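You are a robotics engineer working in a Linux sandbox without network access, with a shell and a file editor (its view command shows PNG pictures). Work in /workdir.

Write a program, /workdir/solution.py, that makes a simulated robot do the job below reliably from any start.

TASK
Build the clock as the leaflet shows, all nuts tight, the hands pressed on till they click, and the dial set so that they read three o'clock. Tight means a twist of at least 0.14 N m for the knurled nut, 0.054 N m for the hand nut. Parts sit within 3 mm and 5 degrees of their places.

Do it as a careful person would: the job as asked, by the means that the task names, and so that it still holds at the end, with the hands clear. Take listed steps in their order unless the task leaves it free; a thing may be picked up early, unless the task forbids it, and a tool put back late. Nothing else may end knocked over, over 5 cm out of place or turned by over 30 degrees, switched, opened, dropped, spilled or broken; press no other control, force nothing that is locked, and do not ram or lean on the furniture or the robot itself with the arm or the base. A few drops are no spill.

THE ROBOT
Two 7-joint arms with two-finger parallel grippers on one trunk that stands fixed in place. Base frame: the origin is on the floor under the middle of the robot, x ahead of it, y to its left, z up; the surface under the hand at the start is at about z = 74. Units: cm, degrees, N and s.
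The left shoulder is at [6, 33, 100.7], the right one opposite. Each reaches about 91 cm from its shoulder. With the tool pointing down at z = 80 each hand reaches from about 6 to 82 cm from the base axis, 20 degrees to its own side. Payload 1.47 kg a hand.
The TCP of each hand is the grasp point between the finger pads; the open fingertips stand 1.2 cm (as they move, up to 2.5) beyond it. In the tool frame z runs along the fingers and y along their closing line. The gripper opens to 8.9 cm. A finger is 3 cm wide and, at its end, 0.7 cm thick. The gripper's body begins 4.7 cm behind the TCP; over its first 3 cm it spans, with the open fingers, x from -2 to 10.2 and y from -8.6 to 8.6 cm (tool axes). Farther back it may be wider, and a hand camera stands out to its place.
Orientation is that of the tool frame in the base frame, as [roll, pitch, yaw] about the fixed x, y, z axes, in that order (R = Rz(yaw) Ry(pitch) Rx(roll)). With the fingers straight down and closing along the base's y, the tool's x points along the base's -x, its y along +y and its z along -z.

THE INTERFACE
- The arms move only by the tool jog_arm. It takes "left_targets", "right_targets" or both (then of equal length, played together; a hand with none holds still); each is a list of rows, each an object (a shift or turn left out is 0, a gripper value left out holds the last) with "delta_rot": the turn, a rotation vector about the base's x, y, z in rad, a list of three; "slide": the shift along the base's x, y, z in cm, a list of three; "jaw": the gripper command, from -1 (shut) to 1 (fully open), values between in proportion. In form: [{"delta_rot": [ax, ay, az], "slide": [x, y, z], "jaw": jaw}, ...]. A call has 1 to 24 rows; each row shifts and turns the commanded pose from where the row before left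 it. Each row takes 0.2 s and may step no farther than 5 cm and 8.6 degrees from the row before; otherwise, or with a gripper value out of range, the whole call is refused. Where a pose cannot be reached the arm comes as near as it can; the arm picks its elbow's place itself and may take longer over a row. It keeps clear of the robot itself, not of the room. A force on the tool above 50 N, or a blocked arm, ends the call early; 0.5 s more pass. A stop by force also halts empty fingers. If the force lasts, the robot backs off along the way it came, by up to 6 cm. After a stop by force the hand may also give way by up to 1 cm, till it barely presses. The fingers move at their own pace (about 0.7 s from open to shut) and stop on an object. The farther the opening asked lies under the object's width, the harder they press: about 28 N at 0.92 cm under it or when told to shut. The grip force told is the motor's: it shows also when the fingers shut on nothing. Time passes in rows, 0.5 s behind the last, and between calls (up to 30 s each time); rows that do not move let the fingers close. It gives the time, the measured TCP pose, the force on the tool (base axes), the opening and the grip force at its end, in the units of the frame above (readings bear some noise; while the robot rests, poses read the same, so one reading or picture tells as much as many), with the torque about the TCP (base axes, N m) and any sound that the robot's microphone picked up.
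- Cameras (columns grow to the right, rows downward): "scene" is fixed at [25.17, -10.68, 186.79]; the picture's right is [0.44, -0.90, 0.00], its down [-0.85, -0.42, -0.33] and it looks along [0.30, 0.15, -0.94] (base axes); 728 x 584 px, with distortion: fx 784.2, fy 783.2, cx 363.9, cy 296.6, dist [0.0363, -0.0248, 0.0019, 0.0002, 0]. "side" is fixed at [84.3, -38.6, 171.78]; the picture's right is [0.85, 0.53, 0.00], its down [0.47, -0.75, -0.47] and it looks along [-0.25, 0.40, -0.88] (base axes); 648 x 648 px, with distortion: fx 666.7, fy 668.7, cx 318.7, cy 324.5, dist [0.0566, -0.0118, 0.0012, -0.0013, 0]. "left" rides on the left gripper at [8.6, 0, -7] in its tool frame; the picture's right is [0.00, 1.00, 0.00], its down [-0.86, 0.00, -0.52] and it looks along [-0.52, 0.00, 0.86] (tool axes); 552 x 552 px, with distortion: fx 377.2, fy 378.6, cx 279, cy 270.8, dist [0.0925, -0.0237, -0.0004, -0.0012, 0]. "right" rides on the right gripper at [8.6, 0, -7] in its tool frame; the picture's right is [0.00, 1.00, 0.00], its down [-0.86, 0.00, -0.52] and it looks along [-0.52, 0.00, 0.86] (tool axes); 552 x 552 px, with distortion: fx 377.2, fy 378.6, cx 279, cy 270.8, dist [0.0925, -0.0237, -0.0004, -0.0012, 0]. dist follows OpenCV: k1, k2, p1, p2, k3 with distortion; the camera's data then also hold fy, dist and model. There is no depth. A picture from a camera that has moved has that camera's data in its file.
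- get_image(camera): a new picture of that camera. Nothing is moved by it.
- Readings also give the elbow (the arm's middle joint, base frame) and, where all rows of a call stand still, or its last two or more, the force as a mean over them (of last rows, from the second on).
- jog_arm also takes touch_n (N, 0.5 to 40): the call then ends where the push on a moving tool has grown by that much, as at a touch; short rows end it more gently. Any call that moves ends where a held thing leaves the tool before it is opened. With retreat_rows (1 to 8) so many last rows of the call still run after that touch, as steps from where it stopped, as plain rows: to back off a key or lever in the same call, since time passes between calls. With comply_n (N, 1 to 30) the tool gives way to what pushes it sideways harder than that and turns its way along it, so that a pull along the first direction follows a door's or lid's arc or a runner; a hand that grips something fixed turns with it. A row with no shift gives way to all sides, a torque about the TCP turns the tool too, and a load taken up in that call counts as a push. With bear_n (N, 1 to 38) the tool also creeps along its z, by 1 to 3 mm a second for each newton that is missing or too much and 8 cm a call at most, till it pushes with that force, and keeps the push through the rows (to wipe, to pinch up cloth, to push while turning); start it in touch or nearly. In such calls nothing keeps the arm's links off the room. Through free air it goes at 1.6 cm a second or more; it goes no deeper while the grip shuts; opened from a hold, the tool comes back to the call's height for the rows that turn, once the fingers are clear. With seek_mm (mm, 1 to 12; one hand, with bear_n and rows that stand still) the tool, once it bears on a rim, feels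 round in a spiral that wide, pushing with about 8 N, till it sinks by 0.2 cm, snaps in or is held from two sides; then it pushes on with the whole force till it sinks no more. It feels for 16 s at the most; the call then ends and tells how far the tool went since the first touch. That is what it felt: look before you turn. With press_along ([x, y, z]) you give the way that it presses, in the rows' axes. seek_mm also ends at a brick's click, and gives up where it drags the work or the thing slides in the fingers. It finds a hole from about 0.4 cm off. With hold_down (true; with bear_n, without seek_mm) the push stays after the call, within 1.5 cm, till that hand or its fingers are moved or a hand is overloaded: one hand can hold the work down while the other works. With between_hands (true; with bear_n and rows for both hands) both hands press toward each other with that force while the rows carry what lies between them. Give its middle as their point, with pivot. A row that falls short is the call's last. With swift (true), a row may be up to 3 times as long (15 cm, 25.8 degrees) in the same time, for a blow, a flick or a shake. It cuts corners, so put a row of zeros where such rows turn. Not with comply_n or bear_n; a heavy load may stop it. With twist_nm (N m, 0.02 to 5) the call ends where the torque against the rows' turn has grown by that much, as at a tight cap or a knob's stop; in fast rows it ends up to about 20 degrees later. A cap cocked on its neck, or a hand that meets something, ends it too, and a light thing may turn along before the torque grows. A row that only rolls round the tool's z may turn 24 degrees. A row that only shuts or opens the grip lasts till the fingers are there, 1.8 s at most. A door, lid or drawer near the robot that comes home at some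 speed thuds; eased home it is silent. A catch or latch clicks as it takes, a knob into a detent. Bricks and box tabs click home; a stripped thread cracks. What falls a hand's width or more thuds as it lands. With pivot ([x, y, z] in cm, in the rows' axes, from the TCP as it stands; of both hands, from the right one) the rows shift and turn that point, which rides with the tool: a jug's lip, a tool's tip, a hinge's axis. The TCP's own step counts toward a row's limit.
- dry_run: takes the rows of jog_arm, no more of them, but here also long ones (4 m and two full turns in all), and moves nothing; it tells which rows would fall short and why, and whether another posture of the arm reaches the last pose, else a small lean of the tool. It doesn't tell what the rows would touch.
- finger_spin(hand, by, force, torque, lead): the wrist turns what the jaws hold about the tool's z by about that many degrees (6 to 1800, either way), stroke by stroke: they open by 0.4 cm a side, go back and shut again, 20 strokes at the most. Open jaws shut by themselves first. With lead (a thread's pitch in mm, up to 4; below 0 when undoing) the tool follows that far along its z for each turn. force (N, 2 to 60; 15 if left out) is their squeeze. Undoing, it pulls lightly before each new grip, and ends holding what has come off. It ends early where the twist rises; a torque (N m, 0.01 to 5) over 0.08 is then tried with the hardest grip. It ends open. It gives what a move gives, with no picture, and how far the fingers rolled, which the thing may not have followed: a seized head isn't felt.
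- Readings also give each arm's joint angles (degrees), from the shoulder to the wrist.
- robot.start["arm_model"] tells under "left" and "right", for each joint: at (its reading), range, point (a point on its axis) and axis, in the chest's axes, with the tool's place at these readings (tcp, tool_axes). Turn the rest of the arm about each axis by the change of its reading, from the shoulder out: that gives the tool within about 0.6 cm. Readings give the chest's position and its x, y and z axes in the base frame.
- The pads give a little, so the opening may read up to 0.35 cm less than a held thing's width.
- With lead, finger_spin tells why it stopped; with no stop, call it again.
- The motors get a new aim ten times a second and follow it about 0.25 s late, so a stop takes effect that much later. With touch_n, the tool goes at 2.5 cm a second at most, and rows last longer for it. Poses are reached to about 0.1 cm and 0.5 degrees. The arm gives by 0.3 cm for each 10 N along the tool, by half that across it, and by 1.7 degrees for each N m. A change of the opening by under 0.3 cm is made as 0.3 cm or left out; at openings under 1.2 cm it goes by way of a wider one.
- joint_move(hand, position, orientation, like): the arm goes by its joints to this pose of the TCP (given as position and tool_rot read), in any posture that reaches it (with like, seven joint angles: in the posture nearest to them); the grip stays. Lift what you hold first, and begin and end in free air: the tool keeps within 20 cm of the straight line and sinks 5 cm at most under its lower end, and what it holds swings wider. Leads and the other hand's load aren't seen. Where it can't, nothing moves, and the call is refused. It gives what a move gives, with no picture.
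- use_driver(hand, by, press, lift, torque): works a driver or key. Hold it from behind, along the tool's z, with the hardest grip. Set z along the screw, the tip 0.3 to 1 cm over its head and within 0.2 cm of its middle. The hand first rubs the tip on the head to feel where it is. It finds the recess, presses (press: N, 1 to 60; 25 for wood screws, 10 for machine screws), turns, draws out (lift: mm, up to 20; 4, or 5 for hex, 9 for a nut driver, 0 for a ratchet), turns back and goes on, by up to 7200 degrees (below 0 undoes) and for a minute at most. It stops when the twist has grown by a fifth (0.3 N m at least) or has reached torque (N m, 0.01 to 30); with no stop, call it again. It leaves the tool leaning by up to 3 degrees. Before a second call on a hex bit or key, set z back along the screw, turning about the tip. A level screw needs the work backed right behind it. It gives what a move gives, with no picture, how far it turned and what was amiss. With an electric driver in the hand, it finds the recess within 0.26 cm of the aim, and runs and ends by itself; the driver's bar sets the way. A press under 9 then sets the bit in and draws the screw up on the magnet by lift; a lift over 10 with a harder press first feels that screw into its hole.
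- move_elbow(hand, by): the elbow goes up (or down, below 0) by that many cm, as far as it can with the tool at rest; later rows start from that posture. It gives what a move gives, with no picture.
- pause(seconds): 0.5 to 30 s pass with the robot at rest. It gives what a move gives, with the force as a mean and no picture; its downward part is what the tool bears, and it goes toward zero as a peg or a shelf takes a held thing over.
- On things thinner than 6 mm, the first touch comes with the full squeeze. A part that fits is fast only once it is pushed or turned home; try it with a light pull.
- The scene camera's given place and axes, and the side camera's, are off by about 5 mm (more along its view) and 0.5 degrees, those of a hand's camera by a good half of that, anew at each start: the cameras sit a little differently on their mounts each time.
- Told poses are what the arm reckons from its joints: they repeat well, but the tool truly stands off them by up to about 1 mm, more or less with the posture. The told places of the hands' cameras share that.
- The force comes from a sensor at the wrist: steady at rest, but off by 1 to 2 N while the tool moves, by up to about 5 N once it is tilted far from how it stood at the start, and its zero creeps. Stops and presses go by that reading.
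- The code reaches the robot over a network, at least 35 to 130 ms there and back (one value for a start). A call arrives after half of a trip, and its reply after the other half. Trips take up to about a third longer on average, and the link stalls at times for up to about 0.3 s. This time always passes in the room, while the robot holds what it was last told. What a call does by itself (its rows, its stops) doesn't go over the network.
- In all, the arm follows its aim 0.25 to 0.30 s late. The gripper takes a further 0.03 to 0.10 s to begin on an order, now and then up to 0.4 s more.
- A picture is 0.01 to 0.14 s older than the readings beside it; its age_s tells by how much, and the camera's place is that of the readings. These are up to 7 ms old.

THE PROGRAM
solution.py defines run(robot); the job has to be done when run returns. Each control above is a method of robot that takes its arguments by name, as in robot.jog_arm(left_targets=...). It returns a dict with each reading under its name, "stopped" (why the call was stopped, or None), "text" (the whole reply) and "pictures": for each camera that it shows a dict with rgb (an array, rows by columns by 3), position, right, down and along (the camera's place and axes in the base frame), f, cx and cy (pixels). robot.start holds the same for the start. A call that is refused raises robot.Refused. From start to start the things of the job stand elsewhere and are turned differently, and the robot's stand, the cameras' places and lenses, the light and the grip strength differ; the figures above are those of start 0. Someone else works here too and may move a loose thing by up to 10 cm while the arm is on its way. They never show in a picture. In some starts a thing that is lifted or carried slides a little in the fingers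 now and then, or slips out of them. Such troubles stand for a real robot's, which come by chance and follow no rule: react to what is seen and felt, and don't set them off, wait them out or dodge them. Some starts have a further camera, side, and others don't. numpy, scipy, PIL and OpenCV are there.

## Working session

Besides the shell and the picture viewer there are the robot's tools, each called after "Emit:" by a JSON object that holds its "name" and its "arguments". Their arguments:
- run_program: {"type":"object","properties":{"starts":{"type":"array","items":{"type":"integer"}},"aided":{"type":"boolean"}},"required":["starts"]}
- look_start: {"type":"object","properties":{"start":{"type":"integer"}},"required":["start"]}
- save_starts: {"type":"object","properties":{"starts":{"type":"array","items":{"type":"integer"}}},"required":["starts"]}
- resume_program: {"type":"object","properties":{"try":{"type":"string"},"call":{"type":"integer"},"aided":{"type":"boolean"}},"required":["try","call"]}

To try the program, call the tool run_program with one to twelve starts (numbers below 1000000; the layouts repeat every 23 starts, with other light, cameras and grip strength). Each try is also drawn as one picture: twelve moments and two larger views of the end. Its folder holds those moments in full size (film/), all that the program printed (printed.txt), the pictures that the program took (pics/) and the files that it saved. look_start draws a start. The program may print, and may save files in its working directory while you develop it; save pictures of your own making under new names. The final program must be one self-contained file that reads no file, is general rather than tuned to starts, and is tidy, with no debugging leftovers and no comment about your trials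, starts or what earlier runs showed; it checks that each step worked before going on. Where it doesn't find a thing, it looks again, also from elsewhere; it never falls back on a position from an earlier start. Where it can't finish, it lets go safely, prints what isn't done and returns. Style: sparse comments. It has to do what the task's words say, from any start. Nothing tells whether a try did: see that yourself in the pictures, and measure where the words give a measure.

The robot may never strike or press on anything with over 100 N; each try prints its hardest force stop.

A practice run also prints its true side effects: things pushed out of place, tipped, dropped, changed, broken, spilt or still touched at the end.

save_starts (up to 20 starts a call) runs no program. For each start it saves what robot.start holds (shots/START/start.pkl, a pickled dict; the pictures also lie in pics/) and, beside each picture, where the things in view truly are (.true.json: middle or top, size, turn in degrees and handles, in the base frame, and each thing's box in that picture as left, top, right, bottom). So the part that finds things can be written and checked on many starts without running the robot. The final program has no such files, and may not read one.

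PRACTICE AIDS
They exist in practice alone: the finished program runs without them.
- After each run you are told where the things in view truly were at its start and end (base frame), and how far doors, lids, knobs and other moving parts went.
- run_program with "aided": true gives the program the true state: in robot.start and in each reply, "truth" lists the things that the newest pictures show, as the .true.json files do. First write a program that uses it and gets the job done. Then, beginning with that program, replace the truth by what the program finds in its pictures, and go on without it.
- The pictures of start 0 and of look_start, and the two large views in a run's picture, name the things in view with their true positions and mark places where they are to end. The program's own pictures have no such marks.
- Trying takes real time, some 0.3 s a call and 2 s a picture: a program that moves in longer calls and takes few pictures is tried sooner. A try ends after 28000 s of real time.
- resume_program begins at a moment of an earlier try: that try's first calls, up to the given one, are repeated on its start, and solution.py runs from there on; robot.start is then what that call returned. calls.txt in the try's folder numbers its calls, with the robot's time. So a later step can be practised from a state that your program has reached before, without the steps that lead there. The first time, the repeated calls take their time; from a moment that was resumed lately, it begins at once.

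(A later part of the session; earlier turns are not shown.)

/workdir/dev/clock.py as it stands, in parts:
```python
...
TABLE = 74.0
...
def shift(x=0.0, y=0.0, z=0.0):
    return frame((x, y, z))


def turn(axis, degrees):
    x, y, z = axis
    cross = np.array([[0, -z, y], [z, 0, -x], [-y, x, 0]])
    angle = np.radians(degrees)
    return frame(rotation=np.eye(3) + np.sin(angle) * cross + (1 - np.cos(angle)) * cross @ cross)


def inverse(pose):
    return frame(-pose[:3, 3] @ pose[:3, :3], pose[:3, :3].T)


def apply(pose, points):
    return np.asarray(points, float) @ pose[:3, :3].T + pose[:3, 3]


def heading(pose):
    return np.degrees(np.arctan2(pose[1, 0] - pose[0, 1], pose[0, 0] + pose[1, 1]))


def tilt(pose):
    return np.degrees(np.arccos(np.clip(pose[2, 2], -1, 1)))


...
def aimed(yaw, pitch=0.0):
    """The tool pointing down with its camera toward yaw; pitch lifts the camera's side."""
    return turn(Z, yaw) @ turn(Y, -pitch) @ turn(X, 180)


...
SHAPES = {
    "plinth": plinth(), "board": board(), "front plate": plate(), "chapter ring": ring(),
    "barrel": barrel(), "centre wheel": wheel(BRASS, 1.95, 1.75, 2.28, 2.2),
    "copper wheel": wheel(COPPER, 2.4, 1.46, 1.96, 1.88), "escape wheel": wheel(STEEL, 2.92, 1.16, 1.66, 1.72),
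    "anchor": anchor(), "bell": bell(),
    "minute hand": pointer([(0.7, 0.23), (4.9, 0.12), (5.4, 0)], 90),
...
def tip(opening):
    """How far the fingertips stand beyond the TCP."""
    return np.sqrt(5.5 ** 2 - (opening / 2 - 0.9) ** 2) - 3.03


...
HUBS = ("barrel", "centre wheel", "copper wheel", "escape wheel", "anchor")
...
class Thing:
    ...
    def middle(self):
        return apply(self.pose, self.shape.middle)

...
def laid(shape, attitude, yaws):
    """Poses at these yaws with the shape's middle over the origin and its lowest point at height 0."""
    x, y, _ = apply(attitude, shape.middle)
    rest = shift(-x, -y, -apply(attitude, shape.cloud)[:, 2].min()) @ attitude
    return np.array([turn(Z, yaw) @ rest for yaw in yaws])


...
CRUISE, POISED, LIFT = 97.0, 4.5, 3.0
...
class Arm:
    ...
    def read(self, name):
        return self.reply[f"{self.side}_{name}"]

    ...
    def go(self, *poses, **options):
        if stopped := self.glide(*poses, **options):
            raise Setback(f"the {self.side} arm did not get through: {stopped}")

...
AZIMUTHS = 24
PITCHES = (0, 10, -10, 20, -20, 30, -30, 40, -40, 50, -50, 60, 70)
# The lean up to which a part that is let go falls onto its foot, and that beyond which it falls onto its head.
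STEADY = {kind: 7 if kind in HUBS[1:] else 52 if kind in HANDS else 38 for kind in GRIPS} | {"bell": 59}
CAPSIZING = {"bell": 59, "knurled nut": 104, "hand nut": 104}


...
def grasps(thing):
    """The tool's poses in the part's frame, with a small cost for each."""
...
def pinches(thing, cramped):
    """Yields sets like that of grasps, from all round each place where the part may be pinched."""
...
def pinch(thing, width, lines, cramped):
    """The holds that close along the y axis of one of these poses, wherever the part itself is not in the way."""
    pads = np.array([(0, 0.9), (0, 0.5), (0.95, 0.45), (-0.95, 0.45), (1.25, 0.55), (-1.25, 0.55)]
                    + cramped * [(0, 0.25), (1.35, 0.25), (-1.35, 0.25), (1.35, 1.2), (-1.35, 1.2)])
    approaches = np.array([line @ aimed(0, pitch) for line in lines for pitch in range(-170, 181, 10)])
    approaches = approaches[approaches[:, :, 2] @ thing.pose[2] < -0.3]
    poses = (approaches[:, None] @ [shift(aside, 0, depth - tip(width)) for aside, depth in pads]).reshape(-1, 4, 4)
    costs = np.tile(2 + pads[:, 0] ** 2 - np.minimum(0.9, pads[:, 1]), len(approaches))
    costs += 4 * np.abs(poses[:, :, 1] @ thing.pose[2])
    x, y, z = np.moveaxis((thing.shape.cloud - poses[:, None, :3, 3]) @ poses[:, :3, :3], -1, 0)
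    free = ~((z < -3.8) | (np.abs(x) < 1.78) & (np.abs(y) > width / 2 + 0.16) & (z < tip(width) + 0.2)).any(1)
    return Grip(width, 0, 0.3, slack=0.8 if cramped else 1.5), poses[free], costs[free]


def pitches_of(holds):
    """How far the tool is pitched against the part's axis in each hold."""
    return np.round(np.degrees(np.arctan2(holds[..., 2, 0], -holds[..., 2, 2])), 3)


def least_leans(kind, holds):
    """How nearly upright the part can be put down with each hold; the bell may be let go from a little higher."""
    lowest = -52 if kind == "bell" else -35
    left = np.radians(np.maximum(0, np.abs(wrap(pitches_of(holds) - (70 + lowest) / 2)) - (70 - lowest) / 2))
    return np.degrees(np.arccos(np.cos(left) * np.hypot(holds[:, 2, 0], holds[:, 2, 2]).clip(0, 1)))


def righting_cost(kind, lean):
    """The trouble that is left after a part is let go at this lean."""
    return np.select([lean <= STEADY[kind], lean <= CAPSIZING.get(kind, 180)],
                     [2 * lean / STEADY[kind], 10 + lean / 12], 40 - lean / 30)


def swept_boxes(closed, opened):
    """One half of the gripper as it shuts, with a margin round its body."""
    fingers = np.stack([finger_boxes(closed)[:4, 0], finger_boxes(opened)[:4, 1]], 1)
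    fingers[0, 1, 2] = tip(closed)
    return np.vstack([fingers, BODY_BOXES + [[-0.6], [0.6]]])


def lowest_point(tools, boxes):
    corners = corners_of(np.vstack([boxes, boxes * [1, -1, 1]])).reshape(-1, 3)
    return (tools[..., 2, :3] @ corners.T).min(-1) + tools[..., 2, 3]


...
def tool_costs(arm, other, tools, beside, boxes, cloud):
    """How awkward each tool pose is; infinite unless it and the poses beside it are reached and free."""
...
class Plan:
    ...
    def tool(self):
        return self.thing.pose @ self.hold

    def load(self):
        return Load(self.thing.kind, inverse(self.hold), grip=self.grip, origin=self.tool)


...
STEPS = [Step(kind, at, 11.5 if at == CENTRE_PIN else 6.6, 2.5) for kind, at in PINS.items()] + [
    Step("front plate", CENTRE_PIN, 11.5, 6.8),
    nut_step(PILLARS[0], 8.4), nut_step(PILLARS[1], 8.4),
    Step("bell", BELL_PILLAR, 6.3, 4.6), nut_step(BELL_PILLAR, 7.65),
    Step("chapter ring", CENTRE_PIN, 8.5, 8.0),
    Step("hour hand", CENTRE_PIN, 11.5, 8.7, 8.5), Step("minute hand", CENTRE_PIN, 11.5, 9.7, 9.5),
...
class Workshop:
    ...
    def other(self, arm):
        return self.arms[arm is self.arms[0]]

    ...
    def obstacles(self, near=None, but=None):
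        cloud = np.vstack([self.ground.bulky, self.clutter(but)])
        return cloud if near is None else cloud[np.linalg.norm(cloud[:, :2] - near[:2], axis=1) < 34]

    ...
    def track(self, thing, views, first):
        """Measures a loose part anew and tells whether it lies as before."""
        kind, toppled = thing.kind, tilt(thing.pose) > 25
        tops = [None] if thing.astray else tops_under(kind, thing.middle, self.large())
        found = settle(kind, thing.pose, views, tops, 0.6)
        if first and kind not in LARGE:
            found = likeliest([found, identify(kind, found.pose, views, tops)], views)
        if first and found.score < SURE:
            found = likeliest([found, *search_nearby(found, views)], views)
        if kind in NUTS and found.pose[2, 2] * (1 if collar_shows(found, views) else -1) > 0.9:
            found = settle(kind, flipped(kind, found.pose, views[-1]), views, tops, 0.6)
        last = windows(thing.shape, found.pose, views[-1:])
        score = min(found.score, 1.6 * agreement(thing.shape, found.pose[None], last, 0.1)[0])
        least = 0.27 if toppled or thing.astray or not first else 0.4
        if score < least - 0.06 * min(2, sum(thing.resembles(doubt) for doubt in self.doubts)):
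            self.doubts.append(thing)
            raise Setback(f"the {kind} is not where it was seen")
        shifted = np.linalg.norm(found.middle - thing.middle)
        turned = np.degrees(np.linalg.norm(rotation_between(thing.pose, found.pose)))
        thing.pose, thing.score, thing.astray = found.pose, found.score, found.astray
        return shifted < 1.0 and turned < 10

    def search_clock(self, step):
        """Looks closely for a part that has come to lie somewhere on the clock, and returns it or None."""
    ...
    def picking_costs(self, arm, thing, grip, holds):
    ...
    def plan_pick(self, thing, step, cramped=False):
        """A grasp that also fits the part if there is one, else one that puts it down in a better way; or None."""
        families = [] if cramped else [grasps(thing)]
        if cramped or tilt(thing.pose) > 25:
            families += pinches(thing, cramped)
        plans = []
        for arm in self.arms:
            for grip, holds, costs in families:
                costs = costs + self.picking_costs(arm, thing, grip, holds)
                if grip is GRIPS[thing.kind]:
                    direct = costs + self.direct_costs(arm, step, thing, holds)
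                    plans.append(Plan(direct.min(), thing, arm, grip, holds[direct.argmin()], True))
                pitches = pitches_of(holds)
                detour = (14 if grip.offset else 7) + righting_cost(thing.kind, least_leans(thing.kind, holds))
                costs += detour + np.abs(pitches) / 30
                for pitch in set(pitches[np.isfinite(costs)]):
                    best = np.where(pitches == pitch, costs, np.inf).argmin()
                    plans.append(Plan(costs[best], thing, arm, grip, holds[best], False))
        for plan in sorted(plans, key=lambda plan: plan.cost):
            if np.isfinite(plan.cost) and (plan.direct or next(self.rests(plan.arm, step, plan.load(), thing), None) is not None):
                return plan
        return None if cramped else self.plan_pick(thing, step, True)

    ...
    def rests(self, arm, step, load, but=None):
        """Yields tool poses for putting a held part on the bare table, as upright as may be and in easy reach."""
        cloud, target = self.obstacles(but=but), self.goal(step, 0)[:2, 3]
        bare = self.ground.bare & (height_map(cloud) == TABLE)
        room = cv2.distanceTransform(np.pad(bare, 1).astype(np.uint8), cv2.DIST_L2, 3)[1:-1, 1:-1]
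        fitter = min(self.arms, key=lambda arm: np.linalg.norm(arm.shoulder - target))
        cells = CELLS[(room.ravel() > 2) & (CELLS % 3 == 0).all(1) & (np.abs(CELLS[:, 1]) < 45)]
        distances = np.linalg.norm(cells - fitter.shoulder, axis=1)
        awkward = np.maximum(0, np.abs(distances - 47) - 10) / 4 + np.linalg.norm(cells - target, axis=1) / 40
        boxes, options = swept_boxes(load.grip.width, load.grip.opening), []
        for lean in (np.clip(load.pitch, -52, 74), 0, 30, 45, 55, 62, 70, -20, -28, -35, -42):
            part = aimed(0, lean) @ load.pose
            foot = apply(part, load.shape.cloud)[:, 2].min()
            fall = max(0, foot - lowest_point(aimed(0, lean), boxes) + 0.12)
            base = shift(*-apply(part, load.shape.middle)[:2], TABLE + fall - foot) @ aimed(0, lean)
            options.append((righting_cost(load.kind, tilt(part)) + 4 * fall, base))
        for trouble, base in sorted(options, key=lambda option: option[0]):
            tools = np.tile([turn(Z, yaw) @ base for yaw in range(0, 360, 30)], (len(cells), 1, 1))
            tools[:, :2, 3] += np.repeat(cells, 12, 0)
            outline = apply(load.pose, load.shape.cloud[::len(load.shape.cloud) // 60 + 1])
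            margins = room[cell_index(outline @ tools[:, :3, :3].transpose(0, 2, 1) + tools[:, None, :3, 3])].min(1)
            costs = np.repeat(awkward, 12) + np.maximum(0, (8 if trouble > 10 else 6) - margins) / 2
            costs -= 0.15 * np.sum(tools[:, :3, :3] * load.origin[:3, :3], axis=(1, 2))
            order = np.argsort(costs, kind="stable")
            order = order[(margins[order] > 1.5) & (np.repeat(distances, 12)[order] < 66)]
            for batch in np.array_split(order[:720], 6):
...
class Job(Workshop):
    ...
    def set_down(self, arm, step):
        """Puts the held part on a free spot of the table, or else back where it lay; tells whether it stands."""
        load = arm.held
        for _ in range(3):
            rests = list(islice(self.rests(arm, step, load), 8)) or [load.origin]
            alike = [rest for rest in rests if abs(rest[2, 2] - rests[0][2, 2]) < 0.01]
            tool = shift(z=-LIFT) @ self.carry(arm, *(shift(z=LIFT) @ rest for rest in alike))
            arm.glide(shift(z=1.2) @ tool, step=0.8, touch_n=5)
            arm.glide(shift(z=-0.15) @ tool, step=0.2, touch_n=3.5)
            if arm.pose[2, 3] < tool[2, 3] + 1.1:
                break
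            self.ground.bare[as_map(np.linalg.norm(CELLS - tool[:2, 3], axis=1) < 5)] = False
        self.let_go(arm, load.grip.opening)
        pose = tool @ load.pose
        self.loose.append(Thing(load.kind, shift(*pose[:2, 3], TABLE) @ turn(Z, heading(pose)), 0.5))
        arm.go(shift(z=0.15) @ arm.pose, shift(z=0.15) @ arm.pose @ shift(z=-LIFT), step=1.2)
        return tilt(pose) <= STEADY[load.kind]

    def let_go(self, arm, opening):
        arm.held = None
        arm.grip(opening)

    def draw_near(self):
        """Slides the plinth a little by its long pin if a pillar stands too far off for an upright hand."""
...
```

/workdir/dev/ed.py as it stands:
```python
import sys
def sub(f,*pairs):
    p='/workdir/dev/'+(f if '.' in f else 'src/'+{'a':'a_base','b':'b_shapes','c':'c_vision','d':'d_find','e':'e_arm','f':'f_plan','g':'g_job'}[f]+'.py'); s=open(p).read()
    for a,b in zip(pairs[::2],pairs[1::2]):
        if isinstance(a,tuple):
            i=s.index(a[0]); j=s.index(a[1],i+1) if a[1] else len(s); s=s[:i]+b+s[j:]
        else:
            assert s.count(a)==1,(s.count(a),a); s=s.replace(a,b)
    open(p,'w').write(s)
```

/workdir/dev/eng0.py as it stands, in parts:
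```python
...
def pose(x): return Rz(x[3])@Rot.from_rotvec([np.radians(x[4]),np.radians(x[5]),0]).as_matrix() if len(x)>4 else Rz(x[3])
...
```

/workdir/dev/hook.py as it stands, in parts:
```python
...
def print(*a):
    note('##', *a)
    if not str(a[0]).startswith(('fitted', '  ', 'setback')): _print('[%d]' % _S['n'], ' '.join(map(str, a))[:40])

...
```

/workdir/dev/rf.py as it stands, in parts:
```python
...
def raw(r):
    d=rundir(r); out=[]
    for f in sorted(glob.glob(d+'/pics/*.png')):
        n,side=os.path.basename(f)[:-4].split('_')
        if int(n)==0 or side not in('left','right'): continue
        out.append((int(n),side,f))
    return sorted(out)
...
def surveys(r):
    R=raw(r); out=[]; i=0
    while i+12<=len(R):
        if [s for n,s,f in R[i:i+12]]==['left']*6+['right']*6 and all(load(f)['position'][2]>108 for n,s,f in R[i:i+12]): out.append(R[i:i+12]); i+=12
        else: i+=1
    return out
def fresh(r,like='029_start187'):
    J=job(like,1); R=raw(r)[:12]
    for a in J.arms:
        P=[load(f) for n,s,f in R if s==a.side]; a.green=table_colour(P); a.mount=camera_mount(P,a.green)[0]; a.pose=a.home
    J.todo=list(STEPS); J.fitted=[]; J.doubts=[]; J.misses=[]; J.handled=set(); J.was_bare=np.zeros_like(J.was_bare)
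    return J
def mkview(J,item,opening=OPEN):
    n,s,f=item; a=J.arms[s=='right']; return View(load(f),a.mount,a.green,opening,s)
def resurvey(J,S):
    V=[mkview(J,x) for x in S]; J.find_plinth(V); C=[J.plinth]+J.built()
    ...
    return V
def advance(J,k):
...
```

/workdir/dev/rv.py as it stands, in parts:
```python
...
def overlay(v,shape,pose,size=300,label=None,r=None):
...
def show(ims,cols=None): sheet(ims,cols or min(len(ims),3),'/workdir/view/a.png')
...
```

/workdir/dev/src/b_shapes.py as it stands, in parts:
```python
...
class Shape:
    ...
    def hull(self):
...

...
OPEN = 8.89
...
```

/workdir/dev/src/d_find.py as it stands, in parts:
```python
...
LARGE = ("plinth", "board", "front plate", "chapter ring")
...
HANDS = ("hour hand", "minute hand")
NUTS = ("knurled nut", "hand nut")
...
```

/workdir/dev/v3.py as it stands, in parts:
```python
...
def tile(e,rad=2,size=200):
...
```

View /workdir/view/a.png

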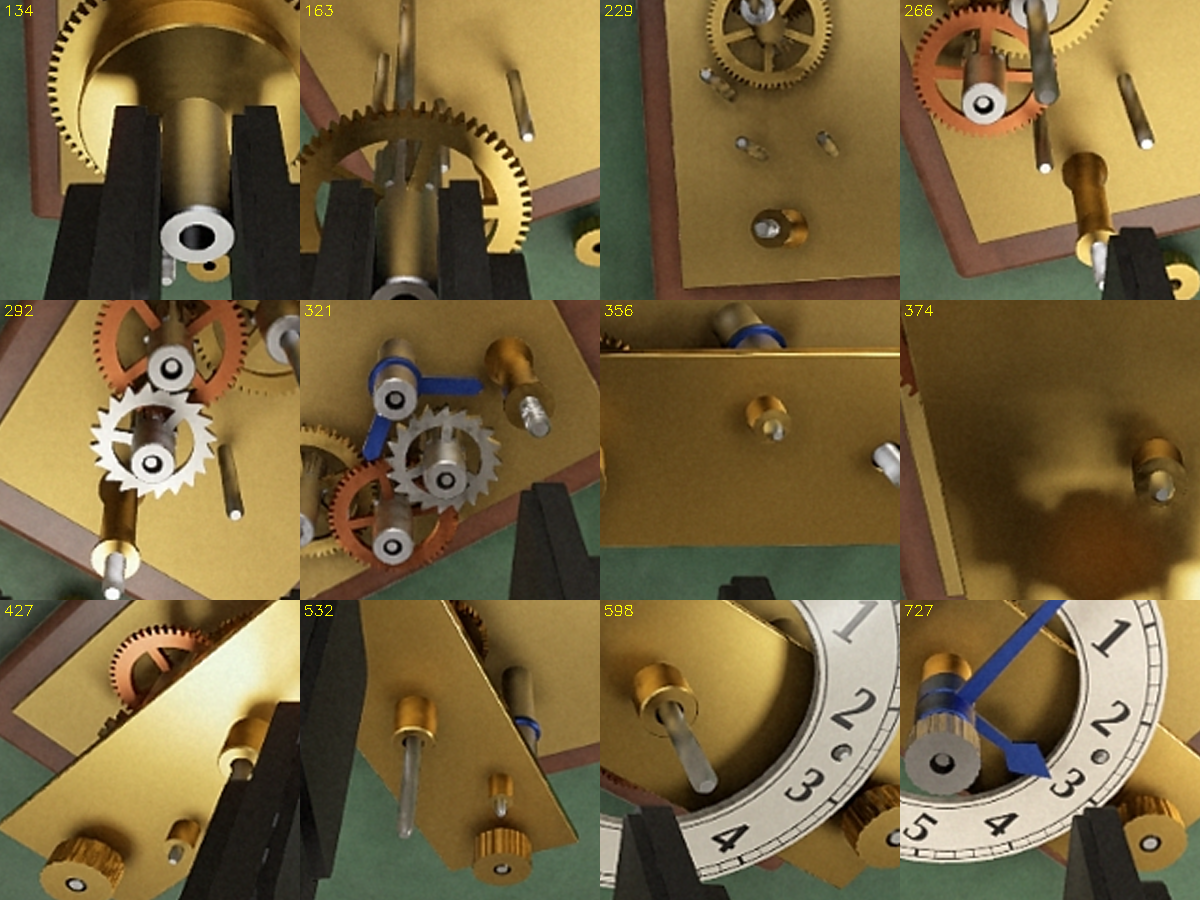

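```bash
cd /workdir/dev; cat > w35.py <<'E'
from rf import *
r='033_start221'; R=raw(r); S=surveys(r); J=fresh(r); resurvey(J,S[0]); advance(J,4); D={x[0]:x for x in R}; k='anchor'; st=J.todo[0]
def falls(kind,grip,holds):
    boxes=swept_boxes(grip.width,grip.opening); out=[]
    for h in holds:
        lean=np.clip(pitches_of(h),-52,74); part=aimed(0,lean)@inverse(h); foot=apply(part,SHAPES[kind].cloud)[:,2].min()
        out.append((tilt(part),max(0,foot-lowest_point(aimed(0,lean),boxes)+.12)))
    return np.array(out)
for si,ns in ((1,(214,216)),(2,(282,284))):
    resurvey(J,S[si]); t=[t for t in J.loose if t.kind==k][0]; J.track(t,[mkview(J,D[n]) for n in ns],True); print('s%.2f'%t.score,t.middle,tilt(t.pose))
    p=J.plan_pick(t,st); print('PLAN',p.cost,p.arm.side,p.direct,p.load().pitch,p.hold[:3,3],180-tilt(p.tool),falls(k,p.grip,[p.hold]))
    for arm in J.arms:
        for i,(grip,holds,costs) in enumerate([grasps(t)]+list(pinches(t,False))):
            c=costs+J.picking_costs(arm,t,grip,holds); ok=np.isfinite(c)
            if not ok.any(): continue
            tot=c+7+righting_cost(k,least_leans(k,holds))+np.abs(pitches_of(holds))/30
            o=np.argsort(tot)[:4]; o=o[ok[o]]; F=falls(k,grip,holds[o])
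            print(' ',arm.side,i,grip.width,ok.sum(),[(round(tot[j],1),int(pitches_of(holds[j])),round(apply(holds[j],(0,0,tip(grip.width)))[2],1),f.round(1).tolist()) for j,f in zip(o,F)])
E
OMP_NUM_THREADS=1 python w35.py 2>&1 | sed 's/np.float64//g'; grep -n "def anchor" -A16 src/b_shapes.py; python -c "
from clock import *
for k,s in SHAPES.items(): print(k,len(s.hull),[round(tilt(a)) for a in s.attitudes])"
```

```text
s0.42 [76.68 31.42 74.91] 86.21204088555972
PLAN 28.26126240301425 left False -90.0 [ 0.07 -1.91  4.85] 3.7879591144348694 [[38.    1.06]]
  left 2 1.2 1 [((28.3), -90, (4.9), [38.0, 1.1])]
s0.46 [35.99 -0.02 74.86] 86.08137552967614
PLAN 23.68147664554891 left False 80.0 [-0.04 -2.15  0.61] 6.08137552967608 [[6.   2.84]]
  left 1 1.2 4 [((23.7), 80, (0.2), [6.0, 2.8]), ((24.0), 80, (-0.1), [6.0, 3.2]), ((27.2), -80, (0.2), [28.0, 4.6]), ((27.5), -80, (-0.1), [28.0, 4.9])]
  right 1 1.2 4 [((24.9), 80, (0.2), [6.0, 2.8]), ((25.2), 80, (-0.1), [6.0, 3.2]), ((27.4), -80, (0.2), [28.0, 4.6]), ((27.6), -80, (-0.1), [28.0, 4.9])]
151:def anchor():
152-    shape = Shape(BLUE, (0, -0.15, 2.3), 2.6, period=360)
153-    add_hub(shape, 2.95, 2.65)
154-    for side in (-1, 1):
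155-        arm = turn(Z, -90 + side * 53.6)
156-        corners = apply(arm, [(x, y, 0) for x, y in mirrored([(0.8, 0.25), (2.32, 0.25), (2.57, 0)])])
157-        shape.outline(corners[:, :2], 2.95, BLUE, 0.9, 0.35, closed=False, sideways=True)
158-        shape.outline(corners[:, :2], 2.65, BLUE, 0.9, 0.35, face=-1, closed=False, sideways=True)
159-        for z in (2.65, 2.95):
160-            shape.slab((0.6, 2.5), (-0.25, 0.25), z, pose=arm)
161-    shape.rim(0.79, 2.95, BLUE, 0.4, count=12, sideways=True)
162-    shape.rim(0.79, 2.65, BLUE, 0.4, face=-1, count=12, sideways=True)
163-    shape.tube(0.79, 2.65, 2.95, inner=0.79)
164-    return shape
165-
166-
167-def nut(colour, radius, height, hole, collar, neck):
plinth 21 [123, 154, 126, 140, 158, 90, 90, 90, 90]
board 16 [90, 90, 90, 90, 180]
front plate 20 [129, 161, 129, 90, 90, 90, 90]
chapter ring 212 [90, 90, 90, 90, 90, 90, 90, 90, 90, 180]
barrel 120 [121, 180]
centre wheel 102 [125, 46, 180]
copper wheel 90 [59, 126, 180]
escape wheel 84 [67, 131, 180]
anchor 40 [55, 86, 54, 142, 54, 68, 86, 86, 131, 147, 180]
bell 145 [180]
minute hand 25 [135, 90, 90, 90, 90, 90, 90, 180, 90]
hour hand 25 [136, 136, 90, 90, 90, 90, 90, 90, 180, 90]
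knurled nut 52 [90, 180]
hand nut 42 [90, 180]
```

```bash
cd /workdir/dev; cat > w36.py <<'E'
from rf import *
r='033_start221'; R=raw(r); S=surveys(r); J=fresh(r); resurvey(J,S[0]); advance(J,4); D={x[0]:x for x in R}; k='anchor'; st=J.todo[0]
resurvey(J,S[1]); V=resurvey(J,S[2]); t=[t for t in J.loose if t.kind==k][0]; print('s%.2f'%t.score,t.middle,tilt(t.pose),t.pose[:3,2],-t.pose[:3,1]); p0=t.pose.copy()
ims=[]
for ns in ((265,267),(274,276),(282,284)):
    p=J.plan_pick(t,st); print('PLAN',p.cost,p.arm.side,p.direct,p.load().pitch,p.hold[:3,3])
    W=[mkview(J,D[n]) for n in ns]; ok=J.track(t,W,True); print(ok,'s%.2f'%t.score,t.middle,tilt(t.pose),t.pose[:3,2],-t.pose[:3,1]); ims+=[overlay(w,t.shape,t.pose,230) for w in W]
show(ims,6)
low=J.ground.low; print(low[np.linalg.norm(low[:,:2]-t.middle[:2],axis=1)<5])
for arm in J.arms:
    for i,(grip,holds,costs) in enumerate([grasps(t)]+list(pinches(t,False))):
        tools=t.pose@holds; B=swept_boxes(grip.width,grip.opening)
        if len(holds): print(arm.side,i,len(holds),(lowest_point(tools,B)>TABLE+.03).sum(),np.isfinite(J.picking_costs(arm,t,grip,holds)).sum(), sorted(set(pitches_of(holds).round().tolist())))
E
OMP_NUM_THREADS=1 python w36.py 2>&1 | sed 's/np.float64//g'
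```

```text
s0.44 [36.16  0.01 76.41] 14.699142360038163 [ 0.14 -0.21  0.97] [-0.51  0.82  0.25]
PLAN 3.2256506565805703 right True 0.0 [ 0.   -0.    5.61]
False s0.51 [36.05 -0.01 75.07] 80.51242086844809 [-0.01 -0.99  0.16] [-0.63  0.13  0.77]
PLAN 12.624501463155013 left False 70.0 [-2.83 -2.09  3.46]
False s0.49 [35.98 -0.02 74.91] 86.21204088555643 [-0.   -1.    0.07] [-0.01  0.07  1.  ]
PLAN 13.25679196609901 left False 70.0 [-0.01 -2.22  0.68]
True s0.50 [35.98 -0.03 74.91] 86.08137552967618 [-0.01 -1.    0.07] [-0.01  0.07  1.  ]
[[36.  -1.  75.4]
 [36.  -0.5 75.4]
 [36.5 -1.  75.4]
 [36.5 -0.5 75.4]]
left 0 360 0 0 [-50.0, -40.0, -30.0, -20.0, -10.0, 0.0, 10.0, 20.0, 30.0, 40.0, 50.0, 60.0, 70.0]
left 1 384 8 8 [-150.0, -140.0, -130.0, -120.0, -110.0, -100.0, -90.0, -80.0, -70.0, -60.0, -50.0, -40.0, -30.0, 30.0, 40.0, 50.0, 60.0, 70.0, 80.0, 90.0, 100.0, 110.0, 120.0, 130.0, 140.0, 150.0]
left 2 60 2 0 [-110.0, -100.0, -90.0, -80.0, -70.0, 70.0, 80.0, 90.0, 100.0, 110.0]
left 3 78 0 0 [-140.0, -130.0, -120.0, -110.0, -100.0, -90.0, -80.0, -70.0, -60.0, -50.0, -40.0, -30.0, 30.0, 40.0, 50.0, 60.0, 70.0, 80.0, 90.0, 100.0, 110.0, 120.0, 130.0, 140.0]
left 4 74 12 0 [-140.0, -130.0, -120.0, -110.0, -100.0, -90.0, -80.0, -70.0, -60.0, -50.0, -40.0, -30.0, 30.0, 40.0, 50.0, 60.0, 70.0, 80.0, 90.0, 100.0, 110.0, 120.0, 130.0, 140.0]
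right 0 360 0 0 [-50.0, -40.0, -30.0, -20.0, -10.0, 0.0, 10.0, 20.0, 30.0, 40.0, 50.0, 60.0, 70.0]
right 1 384 8 8 [-150.0, -140.0, -130.0, -120.0, -110.0, -100.0, -90.0, -80.0, -70.0, -60.0, -50.0, -40.0, -30.0, 30.0, 40.0, 50.0, 60.0, 70.0, 80.0, 90.0, 100.0, 110.0, 120.0, 130.0, 140.0, 150.0]
right 2 60 2 0 [-110.0, -100.0, -90.0, -80.0, -70.0, 70.0, 80.0, 90.0, 100.0, 110.0]
right 3 78 0 0 [-140.0, -130.0, -120.0, -110.0, -100.0, -90.0, -80.0, -70.0, -60.0, -50.0, -40.0, -30.0, 30.0, 40.0, 50.0, 60.0, 70.0, 80.0, 90.0, 100.0, 110.0, 120.0, 130.0, 140.0]
right 4 74 12 0 [-140.0, -130.0, -120.0, -110.0, -100.0, -90.0, -80.0, -70.0, -60.0, -50.0, -40.0, -30.0, 30.0, 40.0, 50.0, 60.0, 70.0, 80.0, 90.0, 100.0, 110.0, 120.0, 130.0, 140.0]
```

View /workdir/view/a.png

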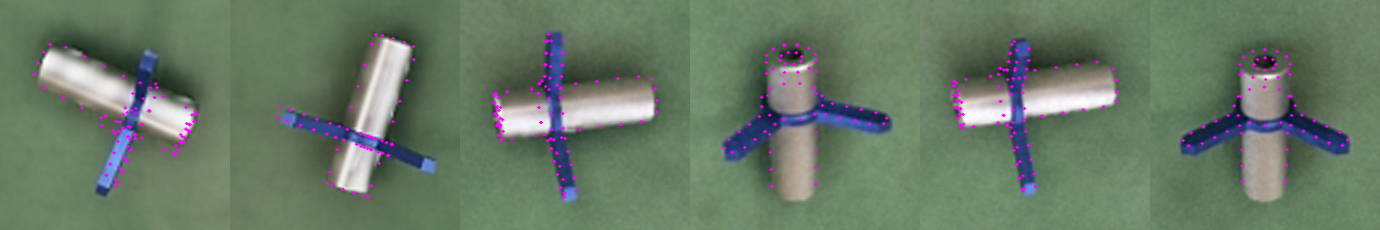

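```bash
cd /workdir/dev; cat > w37.py <<'E'
from rf import *
r='033_start221'; S=surveys(r); J=fresh(r); resurvey(J,S[0]); advance(J,4); resurvey(J,S[2]); J.ground.low=J.ground.low[np.linalg.norm(J.ground.low[:,:2]-(36,0),axis=1)>5]
others=[t for t in J.loose if t.kind!='anchor']
for k in HUBS+('bell','knurled nut','hour hand'):
    sh=SHAPES[k]; st=[s for s in STEPS if s.kind==k][0]; seen=set()
    for a in sh.attitudes:
        out=[]
        for yaw in (0,100,220):
            t=Thing(k,shift(38,6,TABLE)@laid(sh,a,[yaw])[0]); J.loose=others+[t]; p=J.plan_pick(t,st)
            if not p: out.append(None); continue
            load=p.load(); tool=next(J.rests(p.arm,st,load,t),None); part=tool@load.pose
            out.append('w%.1f h%.1f p%d -> t%d f%.1f'%(p.grip.width,apply(p.hold,(0,0,tip(p.grip.width)))[2],load.pitch,tilt(part),apply(part,sh.hull)[:,2].min()-TABLE))
        print(k,round(tilt(a)),out,flush=True)
E
time OMP_NUM_THREADS=1 python w37.py 2>&1 | tee /tmp/att0.txt
```

```text
barrel 121 ['w5.4 h0.3 p90 -> t34 f0.2', 'w5.4 h0.3 p90 -> t34 f0.2', 'w5.4 h0.3 p90 -> t34 f0.2']
barrel 180 ['w5.4 h1.0 p140 -> t70 f0.1', 'w5.4 h1.0 p140 -> t70 f0.1', 'w5.4 h1.0 p140 -> t70 f0.1']
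centre wheel 125 ['w4.4 h1.8 p90 -> t28 f0.0', 'w4.4 h1.8 p90 -> t28 f0.0', 'w4.4 h1.8 p90 -> t28 f0.0']
centre wheel 46 ['w1.2 h2.7 p0 -> t0 f0.0', 'w1.2 h2.7 p0 -> t0 f0.0', 'w1.2 h2.7 p0 -> t0 f0.0']
centre wheel 180 ['w4.4 h2.6 p150 -> t88 f0.0', 'w4.4 h2.6 p150 -> t88 f0.0', 'w4.4 h2.6 p150 -> t88 f0.0']
copper wheel 59 ['w1.2 h3.6 p30 -> t0 f0.0', 'w1.2 h3.6 p30 -> t0 f0.0', 'w1.2 h3.8 p40 -> t0 f0.0']
copper wheel 126 ['w3.8 h1.3 p90 -> t28 f0.3', 'w3.8 h2.4 p100 -> t38 f0.0', 'w3.8 h2.4 p100 -> t38 f0.0']
copper wheel 180 ['w3.8 h3.0 p150 -> t88 f0.1', 'w3.8 h3.0 p150 -> t88 f0.1', 'w3.8 h3.0 p150 -> t88 f0.1']
escape wheel 67 ['w1.2 h3.4 p-10 -> t0 f0.0', 'w1.2 h3.4 p-10 -> t0 f0.0', 'w1.2 h4.4 p50 -> t0 f0.0']
escape wheel 131 ['w1.6 h0.0 p90 -> t90 f0.0', 'w3.2 h2.9 p100 -> t30 f0.0', 'w3.2 h2.9 p100 -> t30 f0.0']
escape wheel 180 ['w1.6 h1.4 p140 -> t84 f0.1', 'w1.6 h1.4 p140 -> t84 f0.1', 'w1.6 h1.4 p140 -> t84 f0.1']
anchor 55 ['w1.2 h4.4 p50 -> t0 f0.0', 'w1.2 h3.1 p0 -> t0 f0.0', 'w1.2 h3.1 p0 -> t0 f0.0']
anchor 86 ['w1.2 h-0.2 p70 -> t0 f2.5', 'w1.2 h-0.2 p70 -> t0 f2.5', 'w1.2 h-0.2 p70 -> t0 f2.5']
anchor 54 ['w1.2 h3.4 p10 -> t0 f0.0', 'w1.2 h3.4 p-10 -> t0 f0.0', 'w1.2 h3.1 p0 -> t0 f0.0']
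anchor 142 ['w1.2 h0.3 p100 -> t70 f0.2', 'w1.2 h0.3 p100 -> t70 f0.2', 'w1.2 h0.3 p100 -> t70 f0.2']
anchor 54 ['w1.2 h3.4 p10 -> t0 f0.0', 'w1.2 h3.1 p0 -> t0 f0.0', 'w1.2 h3.4 p10 -> t0 f0.0']
anchor 68 ['w1.2 h3.4 p-10 -> t0 f0.0', 'w1.2 h4.5 p60 -> t0 f0.0', 'w1.2 h4.2 p40 -> t0 f0.0']
anchor 86 ['w1.2 h-0.2 p70 -> t0 f2.5', 'w1.2 h-0.2 p70 -> t0 f2.5', 'w1.2 h-0.2 p70 -> t0 f2.5']
anchor 86 ['w0.5 h2.5 p60 -> t0 f0.0', 'w0.5 h2.5 p60 -> t0 f0.0', 'w0.5 h2.6 p70 -> t0 f0.0']
anchor 131 ['w1.2 h0.2 p90 -> t28 f1.2', 'w1.2 h0.5 p110 -> t80 f0.4', 'w1.2 h0.3 p100 -> t38 f1.3']
anchor 147 ['w1.2 h0.6 p120 -> t74 f0.2', 'w1.2 h0.5 p110 -> t80 f0.0', 'w1.2 h0.5 p110 -> t80 f0.0']
anchor 180 ['w1.2 h1.6 p140 -> t84 f0.1', 'w1.2 h1.6 p140 -> t84 f0.1', 'w1.2 h1.6 p140 -> t78 f0.0']
bell 180 ['w4.7 h-0.7 p-110 -> t57 f4.2', 'w4.7 h-0.7 p-110 -> t57 f4.2', 'w4.7 h-0.7 p-110 -> t57 f4.2']
knurled nut 90 ['w2.2 h0.3 p70 -> t25 f0.9', 'w2.2 h0.3 p70 -> t25 f0.9', 'w2.2 h0.3 p70 -> t25 f0.9']
knurled nut 180 ['w2.2 h0.4 p150 -> t95 f1.6', 'w2.2 h0.4 p150 -> t95 f1.6', 'w2.2 h0.4 p150 -> t95 f1.6']
hour hand 136 ['w1.4 h-0.9 p110 -> t48 f0.6', 'w1.4 h1.9 p130 -> t60 f0.0', 'w1.4 h-0.9 p110 -> t48 f0.6']
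hour hand 136 ['w1.4 h-0.9 p110 -> t48 f0.6', 'w1.4 h-0.9 p110 -> t48 f0.6', 'w1.4 h1.9 p130 -> t60 f0.0']
hour hand 90 ['w1.4 h2.0 p90 -> t28 f0.0', 'w1.4 h2.0 p90 -> t28 f0.0', 'w1.4 h2.0 p90 -> t28 f0.0']
hour hand 90 ['w1.4 h2.0 p90 -> t28 f0.0', 'w1.4 h2.0 p90 -> t28 f0.0', 'w1.4 h2.0 p90 -> t28 f0.0']
hour hand 90 ['w1.4 h2.0 p90 -> t28 f0.0', 'w1.4 h2.0 p90 -> t28 f0.0', 'w1.4 h2.0 p90 -> t28 f0.0']
hour hand 90 ['w1.4 h2.0 p90 -> t28 f0.0', 'w1.4 h2.0 p90 -> t28 f0.0', 'w1.4 h2.0 p90 -> t28 f0.0']
hour hand 90 ['w1.4 h0.8 p90 -> t45 f0.6', 'w1.4 h-0.3 p70 -> t39 f0.8', 'w1.4 h0.8 p90 -> t45 f0.6']
hour hand 90 ['w1.4 h2.0 p90 -> t28 f0.0', 'w1.4 h2.0 p90 -> t28 f0.0', 'w1.4 h2.0 p90 -> t28 f0.0']
hour hand 180 ['w1.4 h0.2 p150 -> t150 f0.0', 'w1.4 h0.2 p150 -> t150 f0.0', 'w1.4 h0.2 p150 -> t150 f0.0']
hour hand 90 ['w1.4 h2.0 p90 -> t28 f0.0', 'w1.4 h2.0 p90 -> t28 f0.0', 'w1.4 h2.0 p90 -> t28 f0.0']
real	1m53.987s
user	1m51.504s
sys	0m1.059s
```

```bash
cd /workdir/dev; cat > w38.py <<'E'
import glob,re,os,collections
out=collections.defaultdict(list)
for d in sorted(glob.glob('/workdir/runs/0[12][0-9]_start*')):
    if not os.path.exists(d+'/trace.txt') or int(os.path.basename(d)[:3])<18: continue
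    seq=[];kind=None;plan=None;tl=None
    def flush():
        if any(t>25 for t,_ in seq): out[kind].append((os.path.basename(d).replace('_start','/'),seq[:]))
    for l in open(d+'/trace.txt'):
        if l.startswith('## fitted') or l.startswith('## not done') or l.startswith('## SKIP'):
            if not l.startswith('## fitted'): seq.append((99,'FAIL'))
            flush(); seq=[]
        if m:=re.match(r'=== (.*) \(call',l): kind=m[1]
        if m:=re.match(r'plan_pick.*direct (\w+) w(\S+)\+\S+ pitch (\S+)',l): plan='w%s p%s'%(m[2],m[3]) if m[1]=='False' else 'D'
        if m:=re.match(r'track\(.*true tilt (\d+)',l): tl=int(m[1])
        if "{'touch_n': 7}" in l and tl is not None: seq.append((tl,plan)); tl=None
    flush()
for k,v in out.items():
    print(k)
    for r,s in v: print('  ',r,' > '.join('%d(%s)'%x for x in s))
E
python w38.py | cut -c1-210
```

```text
anchor
   019/60 86(None) > 66(None)
   019/82 68(None)
   025/100 0(None) > 68(None) > 0(None)
   025/104 0(None) > 86(None) > 0(None)
   025/94 0(None) > 86(None) > 86(None) > 86(None) > 86(None) > 99(FAIL)
   026/115 0(D) > 86(w1.2 p90) > 86(w0.5 p70) > 0(D)
   026/118 0(D) > 86(w0.5 p70) > 0(D)
   026/122 0(w1.2 p0) > 86(w0.5 p70) > 86(w0.5 p60) > 0(D)
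   026/128 68(w1.2 p50) > 180(D) > 180(w1.2 p130)
   026/132 0(w1.2 p-10) > 86(w0.5 p70) > 0(D)
   028/174 68(D)
   028/175 86(w1.2 p-90) > 86(w1.2 p90) > 68(D)
   028/176 0(D) > 86(w0.5 p70) > 0(D) > 0(D)
   028/183 0(D) > 68(w1.2 p70) > 86(w0.5 p70) > 0(D)
   029/197 68(D)
   029/198 86(w1.2 p-90) > 68(w1.2 p50) > 0(D)
copper wheel
   019/72 59(None)
   019/82 59(None)
   025/104 0(None) > 59(None) > 0(None)
   025/92 0(None) > 59(None)
   025/97 0(None) > 35(None)
   026/115 0(D) > 59(w1.2 p60) > 0(D)
   026/118 0(D) > 125(w3.8 p100) > 59(D)
   026/119 0(D) > 59(D) > 59(w1.2 p60) > 0(D)
   026/122 0(w1.2 p0) > 59(w1.2 p40) > 0(D)
   026/124 0(D) > 59(D)
   026/128 59(D) > 59(w1.2 p60) > 0(D)
   026/132 0(D) > 125(w3.8 p-110) > 59(D)
   028/168 0(w1.2 p0) > 0(D) > 125(w3.8 p100) > 59(w1.2 p60) > 0(D)
   028/172 64(w1.2 p60) > 0(D)
   028/174 59(D) > 0(D) > 59(D)
   028/183 0(D) > 125(w3.8 p100) > 59(w1.2 p50) > 0(D)
   029/187 125(w3.8 p100) > 59(D)
   029/195 64(w1.2 p60) > 0(D)
   029/197 59(D)
centre wheel
   024/90 46(None)
   025/102 0(None) > 99(FAIL)
   025/97 0(None) > 46(None)
   026/118 0(D) > 99(FAIL)
   026/118 99(FAIL)
   026/119 0(D) > 125(w1.6 p110) > 46(D)
   026/124 0(D) > 46(w1.2 p40) > 0(D)
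   026/132 0(D) > 124(w4.4 p100) > 46(D)
   026/136 0(w1.2 p30) > 46(D)
   027/143 99(FAIL)
   027/143 99(FAIL)
   029/197 46(w1.2 p20) > 0(D)
knurled nut
   024/91 0(None) > 99(FAIL)
   025/92 34(None) > 0(None)
   025/97 0(None) > 99(FAIL)
   026/118 180(w2.2 p0) > 126(w2.2 p50) > 0(D) > 180(D) > 99(FAIL)
   026/118 99(FAIL)
   026/119 0(D) > 135(w2.2 p-50) > 180(D) > 180(D) > 99(FAIL)
   026/119 99(FAIL)
   026/122 99(FAIL)
   026/122 99(FAIL)
   026/128 0(D) > 180(D)
   026/132 180(D) > 180(D) > 180(D) > 180(D) > 99(FAIL)
   026/132 99(FAIL)
   027/138 0(D) > 180(w2.2 p160) > 0(D)
   027/141 0(w2.2 p80) > 180(w2.2 p150) > 0(D)
   027/143 0(D) > 180(w2.2 p160) > 90(w2.2 p70) > 0(D)
   027/143 0(w2.2 p10) > 0(D) > 180(w2.2 p160) > 90(w2.2 p70) > 0(D)
   027/147 90(w2.2 p70) > 90(w2.2 p80) > 0(D) > 0(D)
   028/176 0(D) > 90(w2.2 p70) > 0(D)
   029/185 0(D) > 180(w2.2 p150) > 0(D)
barrel
   025/100 0(None) > 83(None) > 0(None)
   025/114 0(None) > 120(None) > 120(None) > 120(None) > 99(FAIL)
   025/97 0(None) > 39(None)
   026/122 0(D) > 31(w5.4 p20) > 0(D)
hour hand
   025/100 0(None) > 90(None) > 0(None)
   026/136 0(D) > 90(w1.4 p-90) > 0(D)
minute hand
   025/104 0(None) > 90(None) > 0(None)
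   025/92 0(None) > 180(None) > 180(None) > 99(FAIL)
   026/119 90(w1.4 p90) > 0(D)
   026/124 0(D) > 90(w1.4 p90) > 0(D)
   026/128 0(D) > 90(w1.4 p90) > 0(D)
   026/132 0(D) > 90(w1.4 p90) > 0(D)
   026/136 0(D) > 90(w1.4 p90) > 0(D)
hand nut
   025/104 0(None) > 12(None) > 12(None) > 99(FAIL)
   026/118 0(D) > 180(D)
   026/128 0(D) > 99(FAIL)
   026/128 99(FAIL)
   026/132 180(D) > 99(FAIL)
   026/132 99(FAIL)
   026/136 0(D) > 99(FAIL)
   026/136 99(FAIL)
   027/138 0(D) > 90(w1.1 p0) > 90(w1.6 p80) > 0(D)
   027/154 0(D) > 180(w1.6 p150) > 90(w1.6 p80) > 0(D)
escape wheel
   025/92 0(None) > 66(None) > 0(None)
   025/95 0(None) > 99(FAIL)
   025/97 66(None) > 67(None) > 0(None)
   026/119 0(D) > 67(w3.2 p40) > 67(w3.2 p90) > 67(w3.2 p0) > 99(FAIL)
   026/119 99(FAIL)
   026/122 0(w1.2 p0) > 66(w1.2 p50) > 0(D)
   026/124 0(D) > 67(D)
   026/128 0(D) > 67(w1.2 p50) > 0(D) > 97(w3.2 p40) > 97(w3.2 p0) > 97(w3.2 p0) > 99(FAIL)
   026/128 99(FAIL)
   026/132 0(D) > 67(w3.2 p0) > 67(w3.2 p-30) > 0(D)
   026/136 0(D) > 67(w1.2 p40) > 0(D)
   027/154 0(D) > 132(w1.6 p100) > 66(w1.2 p60) > 0(D)
bell
   025/97 0(None) > 34(None)
   026/118 0(D) > 165(w4.7 p-140) > 180(w4.7 p180) > 180(w4.7 p150) > 99(FAIL)
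   026/118 99(FAIL)
   026/119 0(D) > 0(D) > 99(FAIL)
   026/119 99(FAIL)
   027/143 0(D) > 35(D)
front plate
   026/115 0(D) > 99(FAIL)
chapter ring
   026/119 99(FAIL)
   026/119 99(FAIL)
   026/132 0(D) > 99(FAIL)
   026/132 99(FAIL)
   027/138 0(D) > 39(D) > 0(D)
```

```bash
cd /workdir/dev; python - <<'E'
from ed import sub
sub('f',('def least_leans(kind, holds):','def swept_boxes'),'''def releases(kind, grip, holds):
    """For each hold and several leans of the tool: the trouble left once the part is let go, the lean, the tool's height."""
    leans = np.c_[np.clip(pitches_of(holds), -52, 74), np.tile(RELEASE_LEANS, (len(holds), 1))]
    tools = np.array([aimed(0, lean) for lean in range(-52, 75)])[np.round(leans).astype(int) + 52]
    parts = tools @ np.linalg.inv(holds)[:, None]
    feet = (parts[..., 2, :3] @ SHAPES[kind].hull.T).min(-1) + parts[..., 2, 3]
    falls = np.maximum(0, feet - lowest_point(tools, swept_boxes(grip.width, grip.opening)) + 0.12)
    tilts = np.degrees(np.arccos(parts[..., 2, 2].clip(-1, 1)))
    if kind in HUBS[1:]:
        # A slender part does not land on its foot from any height.
        tilts = np.maximum(tilts, 90 * (falls > 1.0))
    trouble = np.select([tilts <= STEADY[kind], tilts <= CAPSIZING.get(kind, 180)],
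                        [2 * tilts / STEADY[kind], 10 + tilts / 12], 40 - tilts / 30)
    return trouble + 4 * falls, np.round(leans), TABLE + falls - feet


''',
'''CAPSIZING = {"bell": 59, "knurled nut": 104, "hand nut": 104}
''','''CAPSIZING = {kind: 104 for kind in NUTS + HANDS} | {"bell": 59}
''',
'''PITCHES = (0, 10, -10, 20, -20, 30, -30, 40, -40, 50, -50, 60, 70)
''','''PITCHES = (0, 10, -10, 20, -20, 30, -30, 40, -40, 50, -50, 60, 70)
RELEASE_LEANS = (0, 30, 45, 55, 62, 70, -20, -28, -35, -42)
''',
'''(1.25, 0.55), (-1.25, 0.55)]
''','''(1.25, 0.55), (-1.25, 0.55), (1.25, 0.4), (-1.25, 0.4)]
''')
sub('g','''                pitches = pitches_of(holds)
                detour = (14 if grip.offset else 7) + righting_cost(thing.kind, least_leans(thing.kind, holds))
                costs += detour + np.abs(pitches) / 30
                for pitch in set(pitches[np.isfinite(costs)]):
''','''                holds, costs = holds[np.isfinite(costs)], costs[np.isfinite(costs)]
                pitches = pitches_of(holds)
                costs += (14 if grip.offset else 7) + releases(thing.kind, grip, holds)[0].min(1) + np.abs(pitches) / 30
                for pitch in set(pitches):
''',
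('''        boxes, options = swept_boxes(load.grip.width, load.grip.opening), []''','''            tools = np.tile([turn(Z, yaw) @ base'''),
'''        boxes = swept_boxes(load.grip.width, load.grip.opening)
        options = np.vstack(releases(load.kind, load.grip, inverse(load.pose)[None])).T
        for trouble, lean, height in sorted(options, key=lambda option: option[0]):
            base = shift(*-apply(aimed(0, lean), load.middle)[:2], height) @ aimed(0, lean)
''',
'''        thing.pose, thing.score, thing.astray = found.pose, found.score, found.astray
''','''        thing.pose, thing.score, thing.astray = found.pose, found.score, found.astray
        if kind not in LARGE:
            self.ground.explain(thing)
''',
'''        pose = tool @ load.pose
        self.loose.append(Thing(load.kind, shift(*pose[:2, 3], TABLE) @ turn(Z, heading(pose)), 0.5))
        arm.go(shift(z=0.15) @ arm.pose, shift(z=0.15) @ arm.pose @ shift(z=-LIFT), step=1.2)
''','''        arm.go(shift(z=0.15) @ arm.pose, shift(z=0.15) @ arm.pose @ shift(z=-LIFT), step=1.2)
        # A part that hangs on the fingers by its disc or its arms comes off here, not on the way.
        boxes = swept_boxes(load.grip.width, OPEN)
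        if np.isfinite(tool_costs(arm, self.other(arm), arm.pose[None], [], boxes, self.obstacles(tool[:3, 3]))[0]):
            arm.grip(OPEN)
        pose = tool @ load.pose
        self.loose.append(Thing(load.kind, shift(*pose[:2, 3], TABLE) @ turn(Z, heading(pose)), 0.5))
''')
open('src/d_find.py','a').write('')
s=open('src/d_find.py').read()
print(repr(s[-200:]))
E
grep -n "def hull" -B2 -A6 src/b_shapes.py
```

```text
'(X + Y) + z * Z for z in TABLE + np.arange(2, 26, 3)]\n        self.bare = bare[::2, ::2]\n        self.low, self.bulky = at_height(cells[(taken & ~bulky).ravel()], REST_TOP), np.vstack([tops, *sides])\n'
18-
19-    @cached_property
20:    def hull(self):
21-        return self.cloud[ConvexHull(self.cloud).vertices]
22-
23-    @cached_property
24-    def attitudes(self):
25-        """The ways in which the thing can lie on a flat top, other than upright."""
26-        ups = -ConvexHull(self.cloud).equations[:, :3]
```

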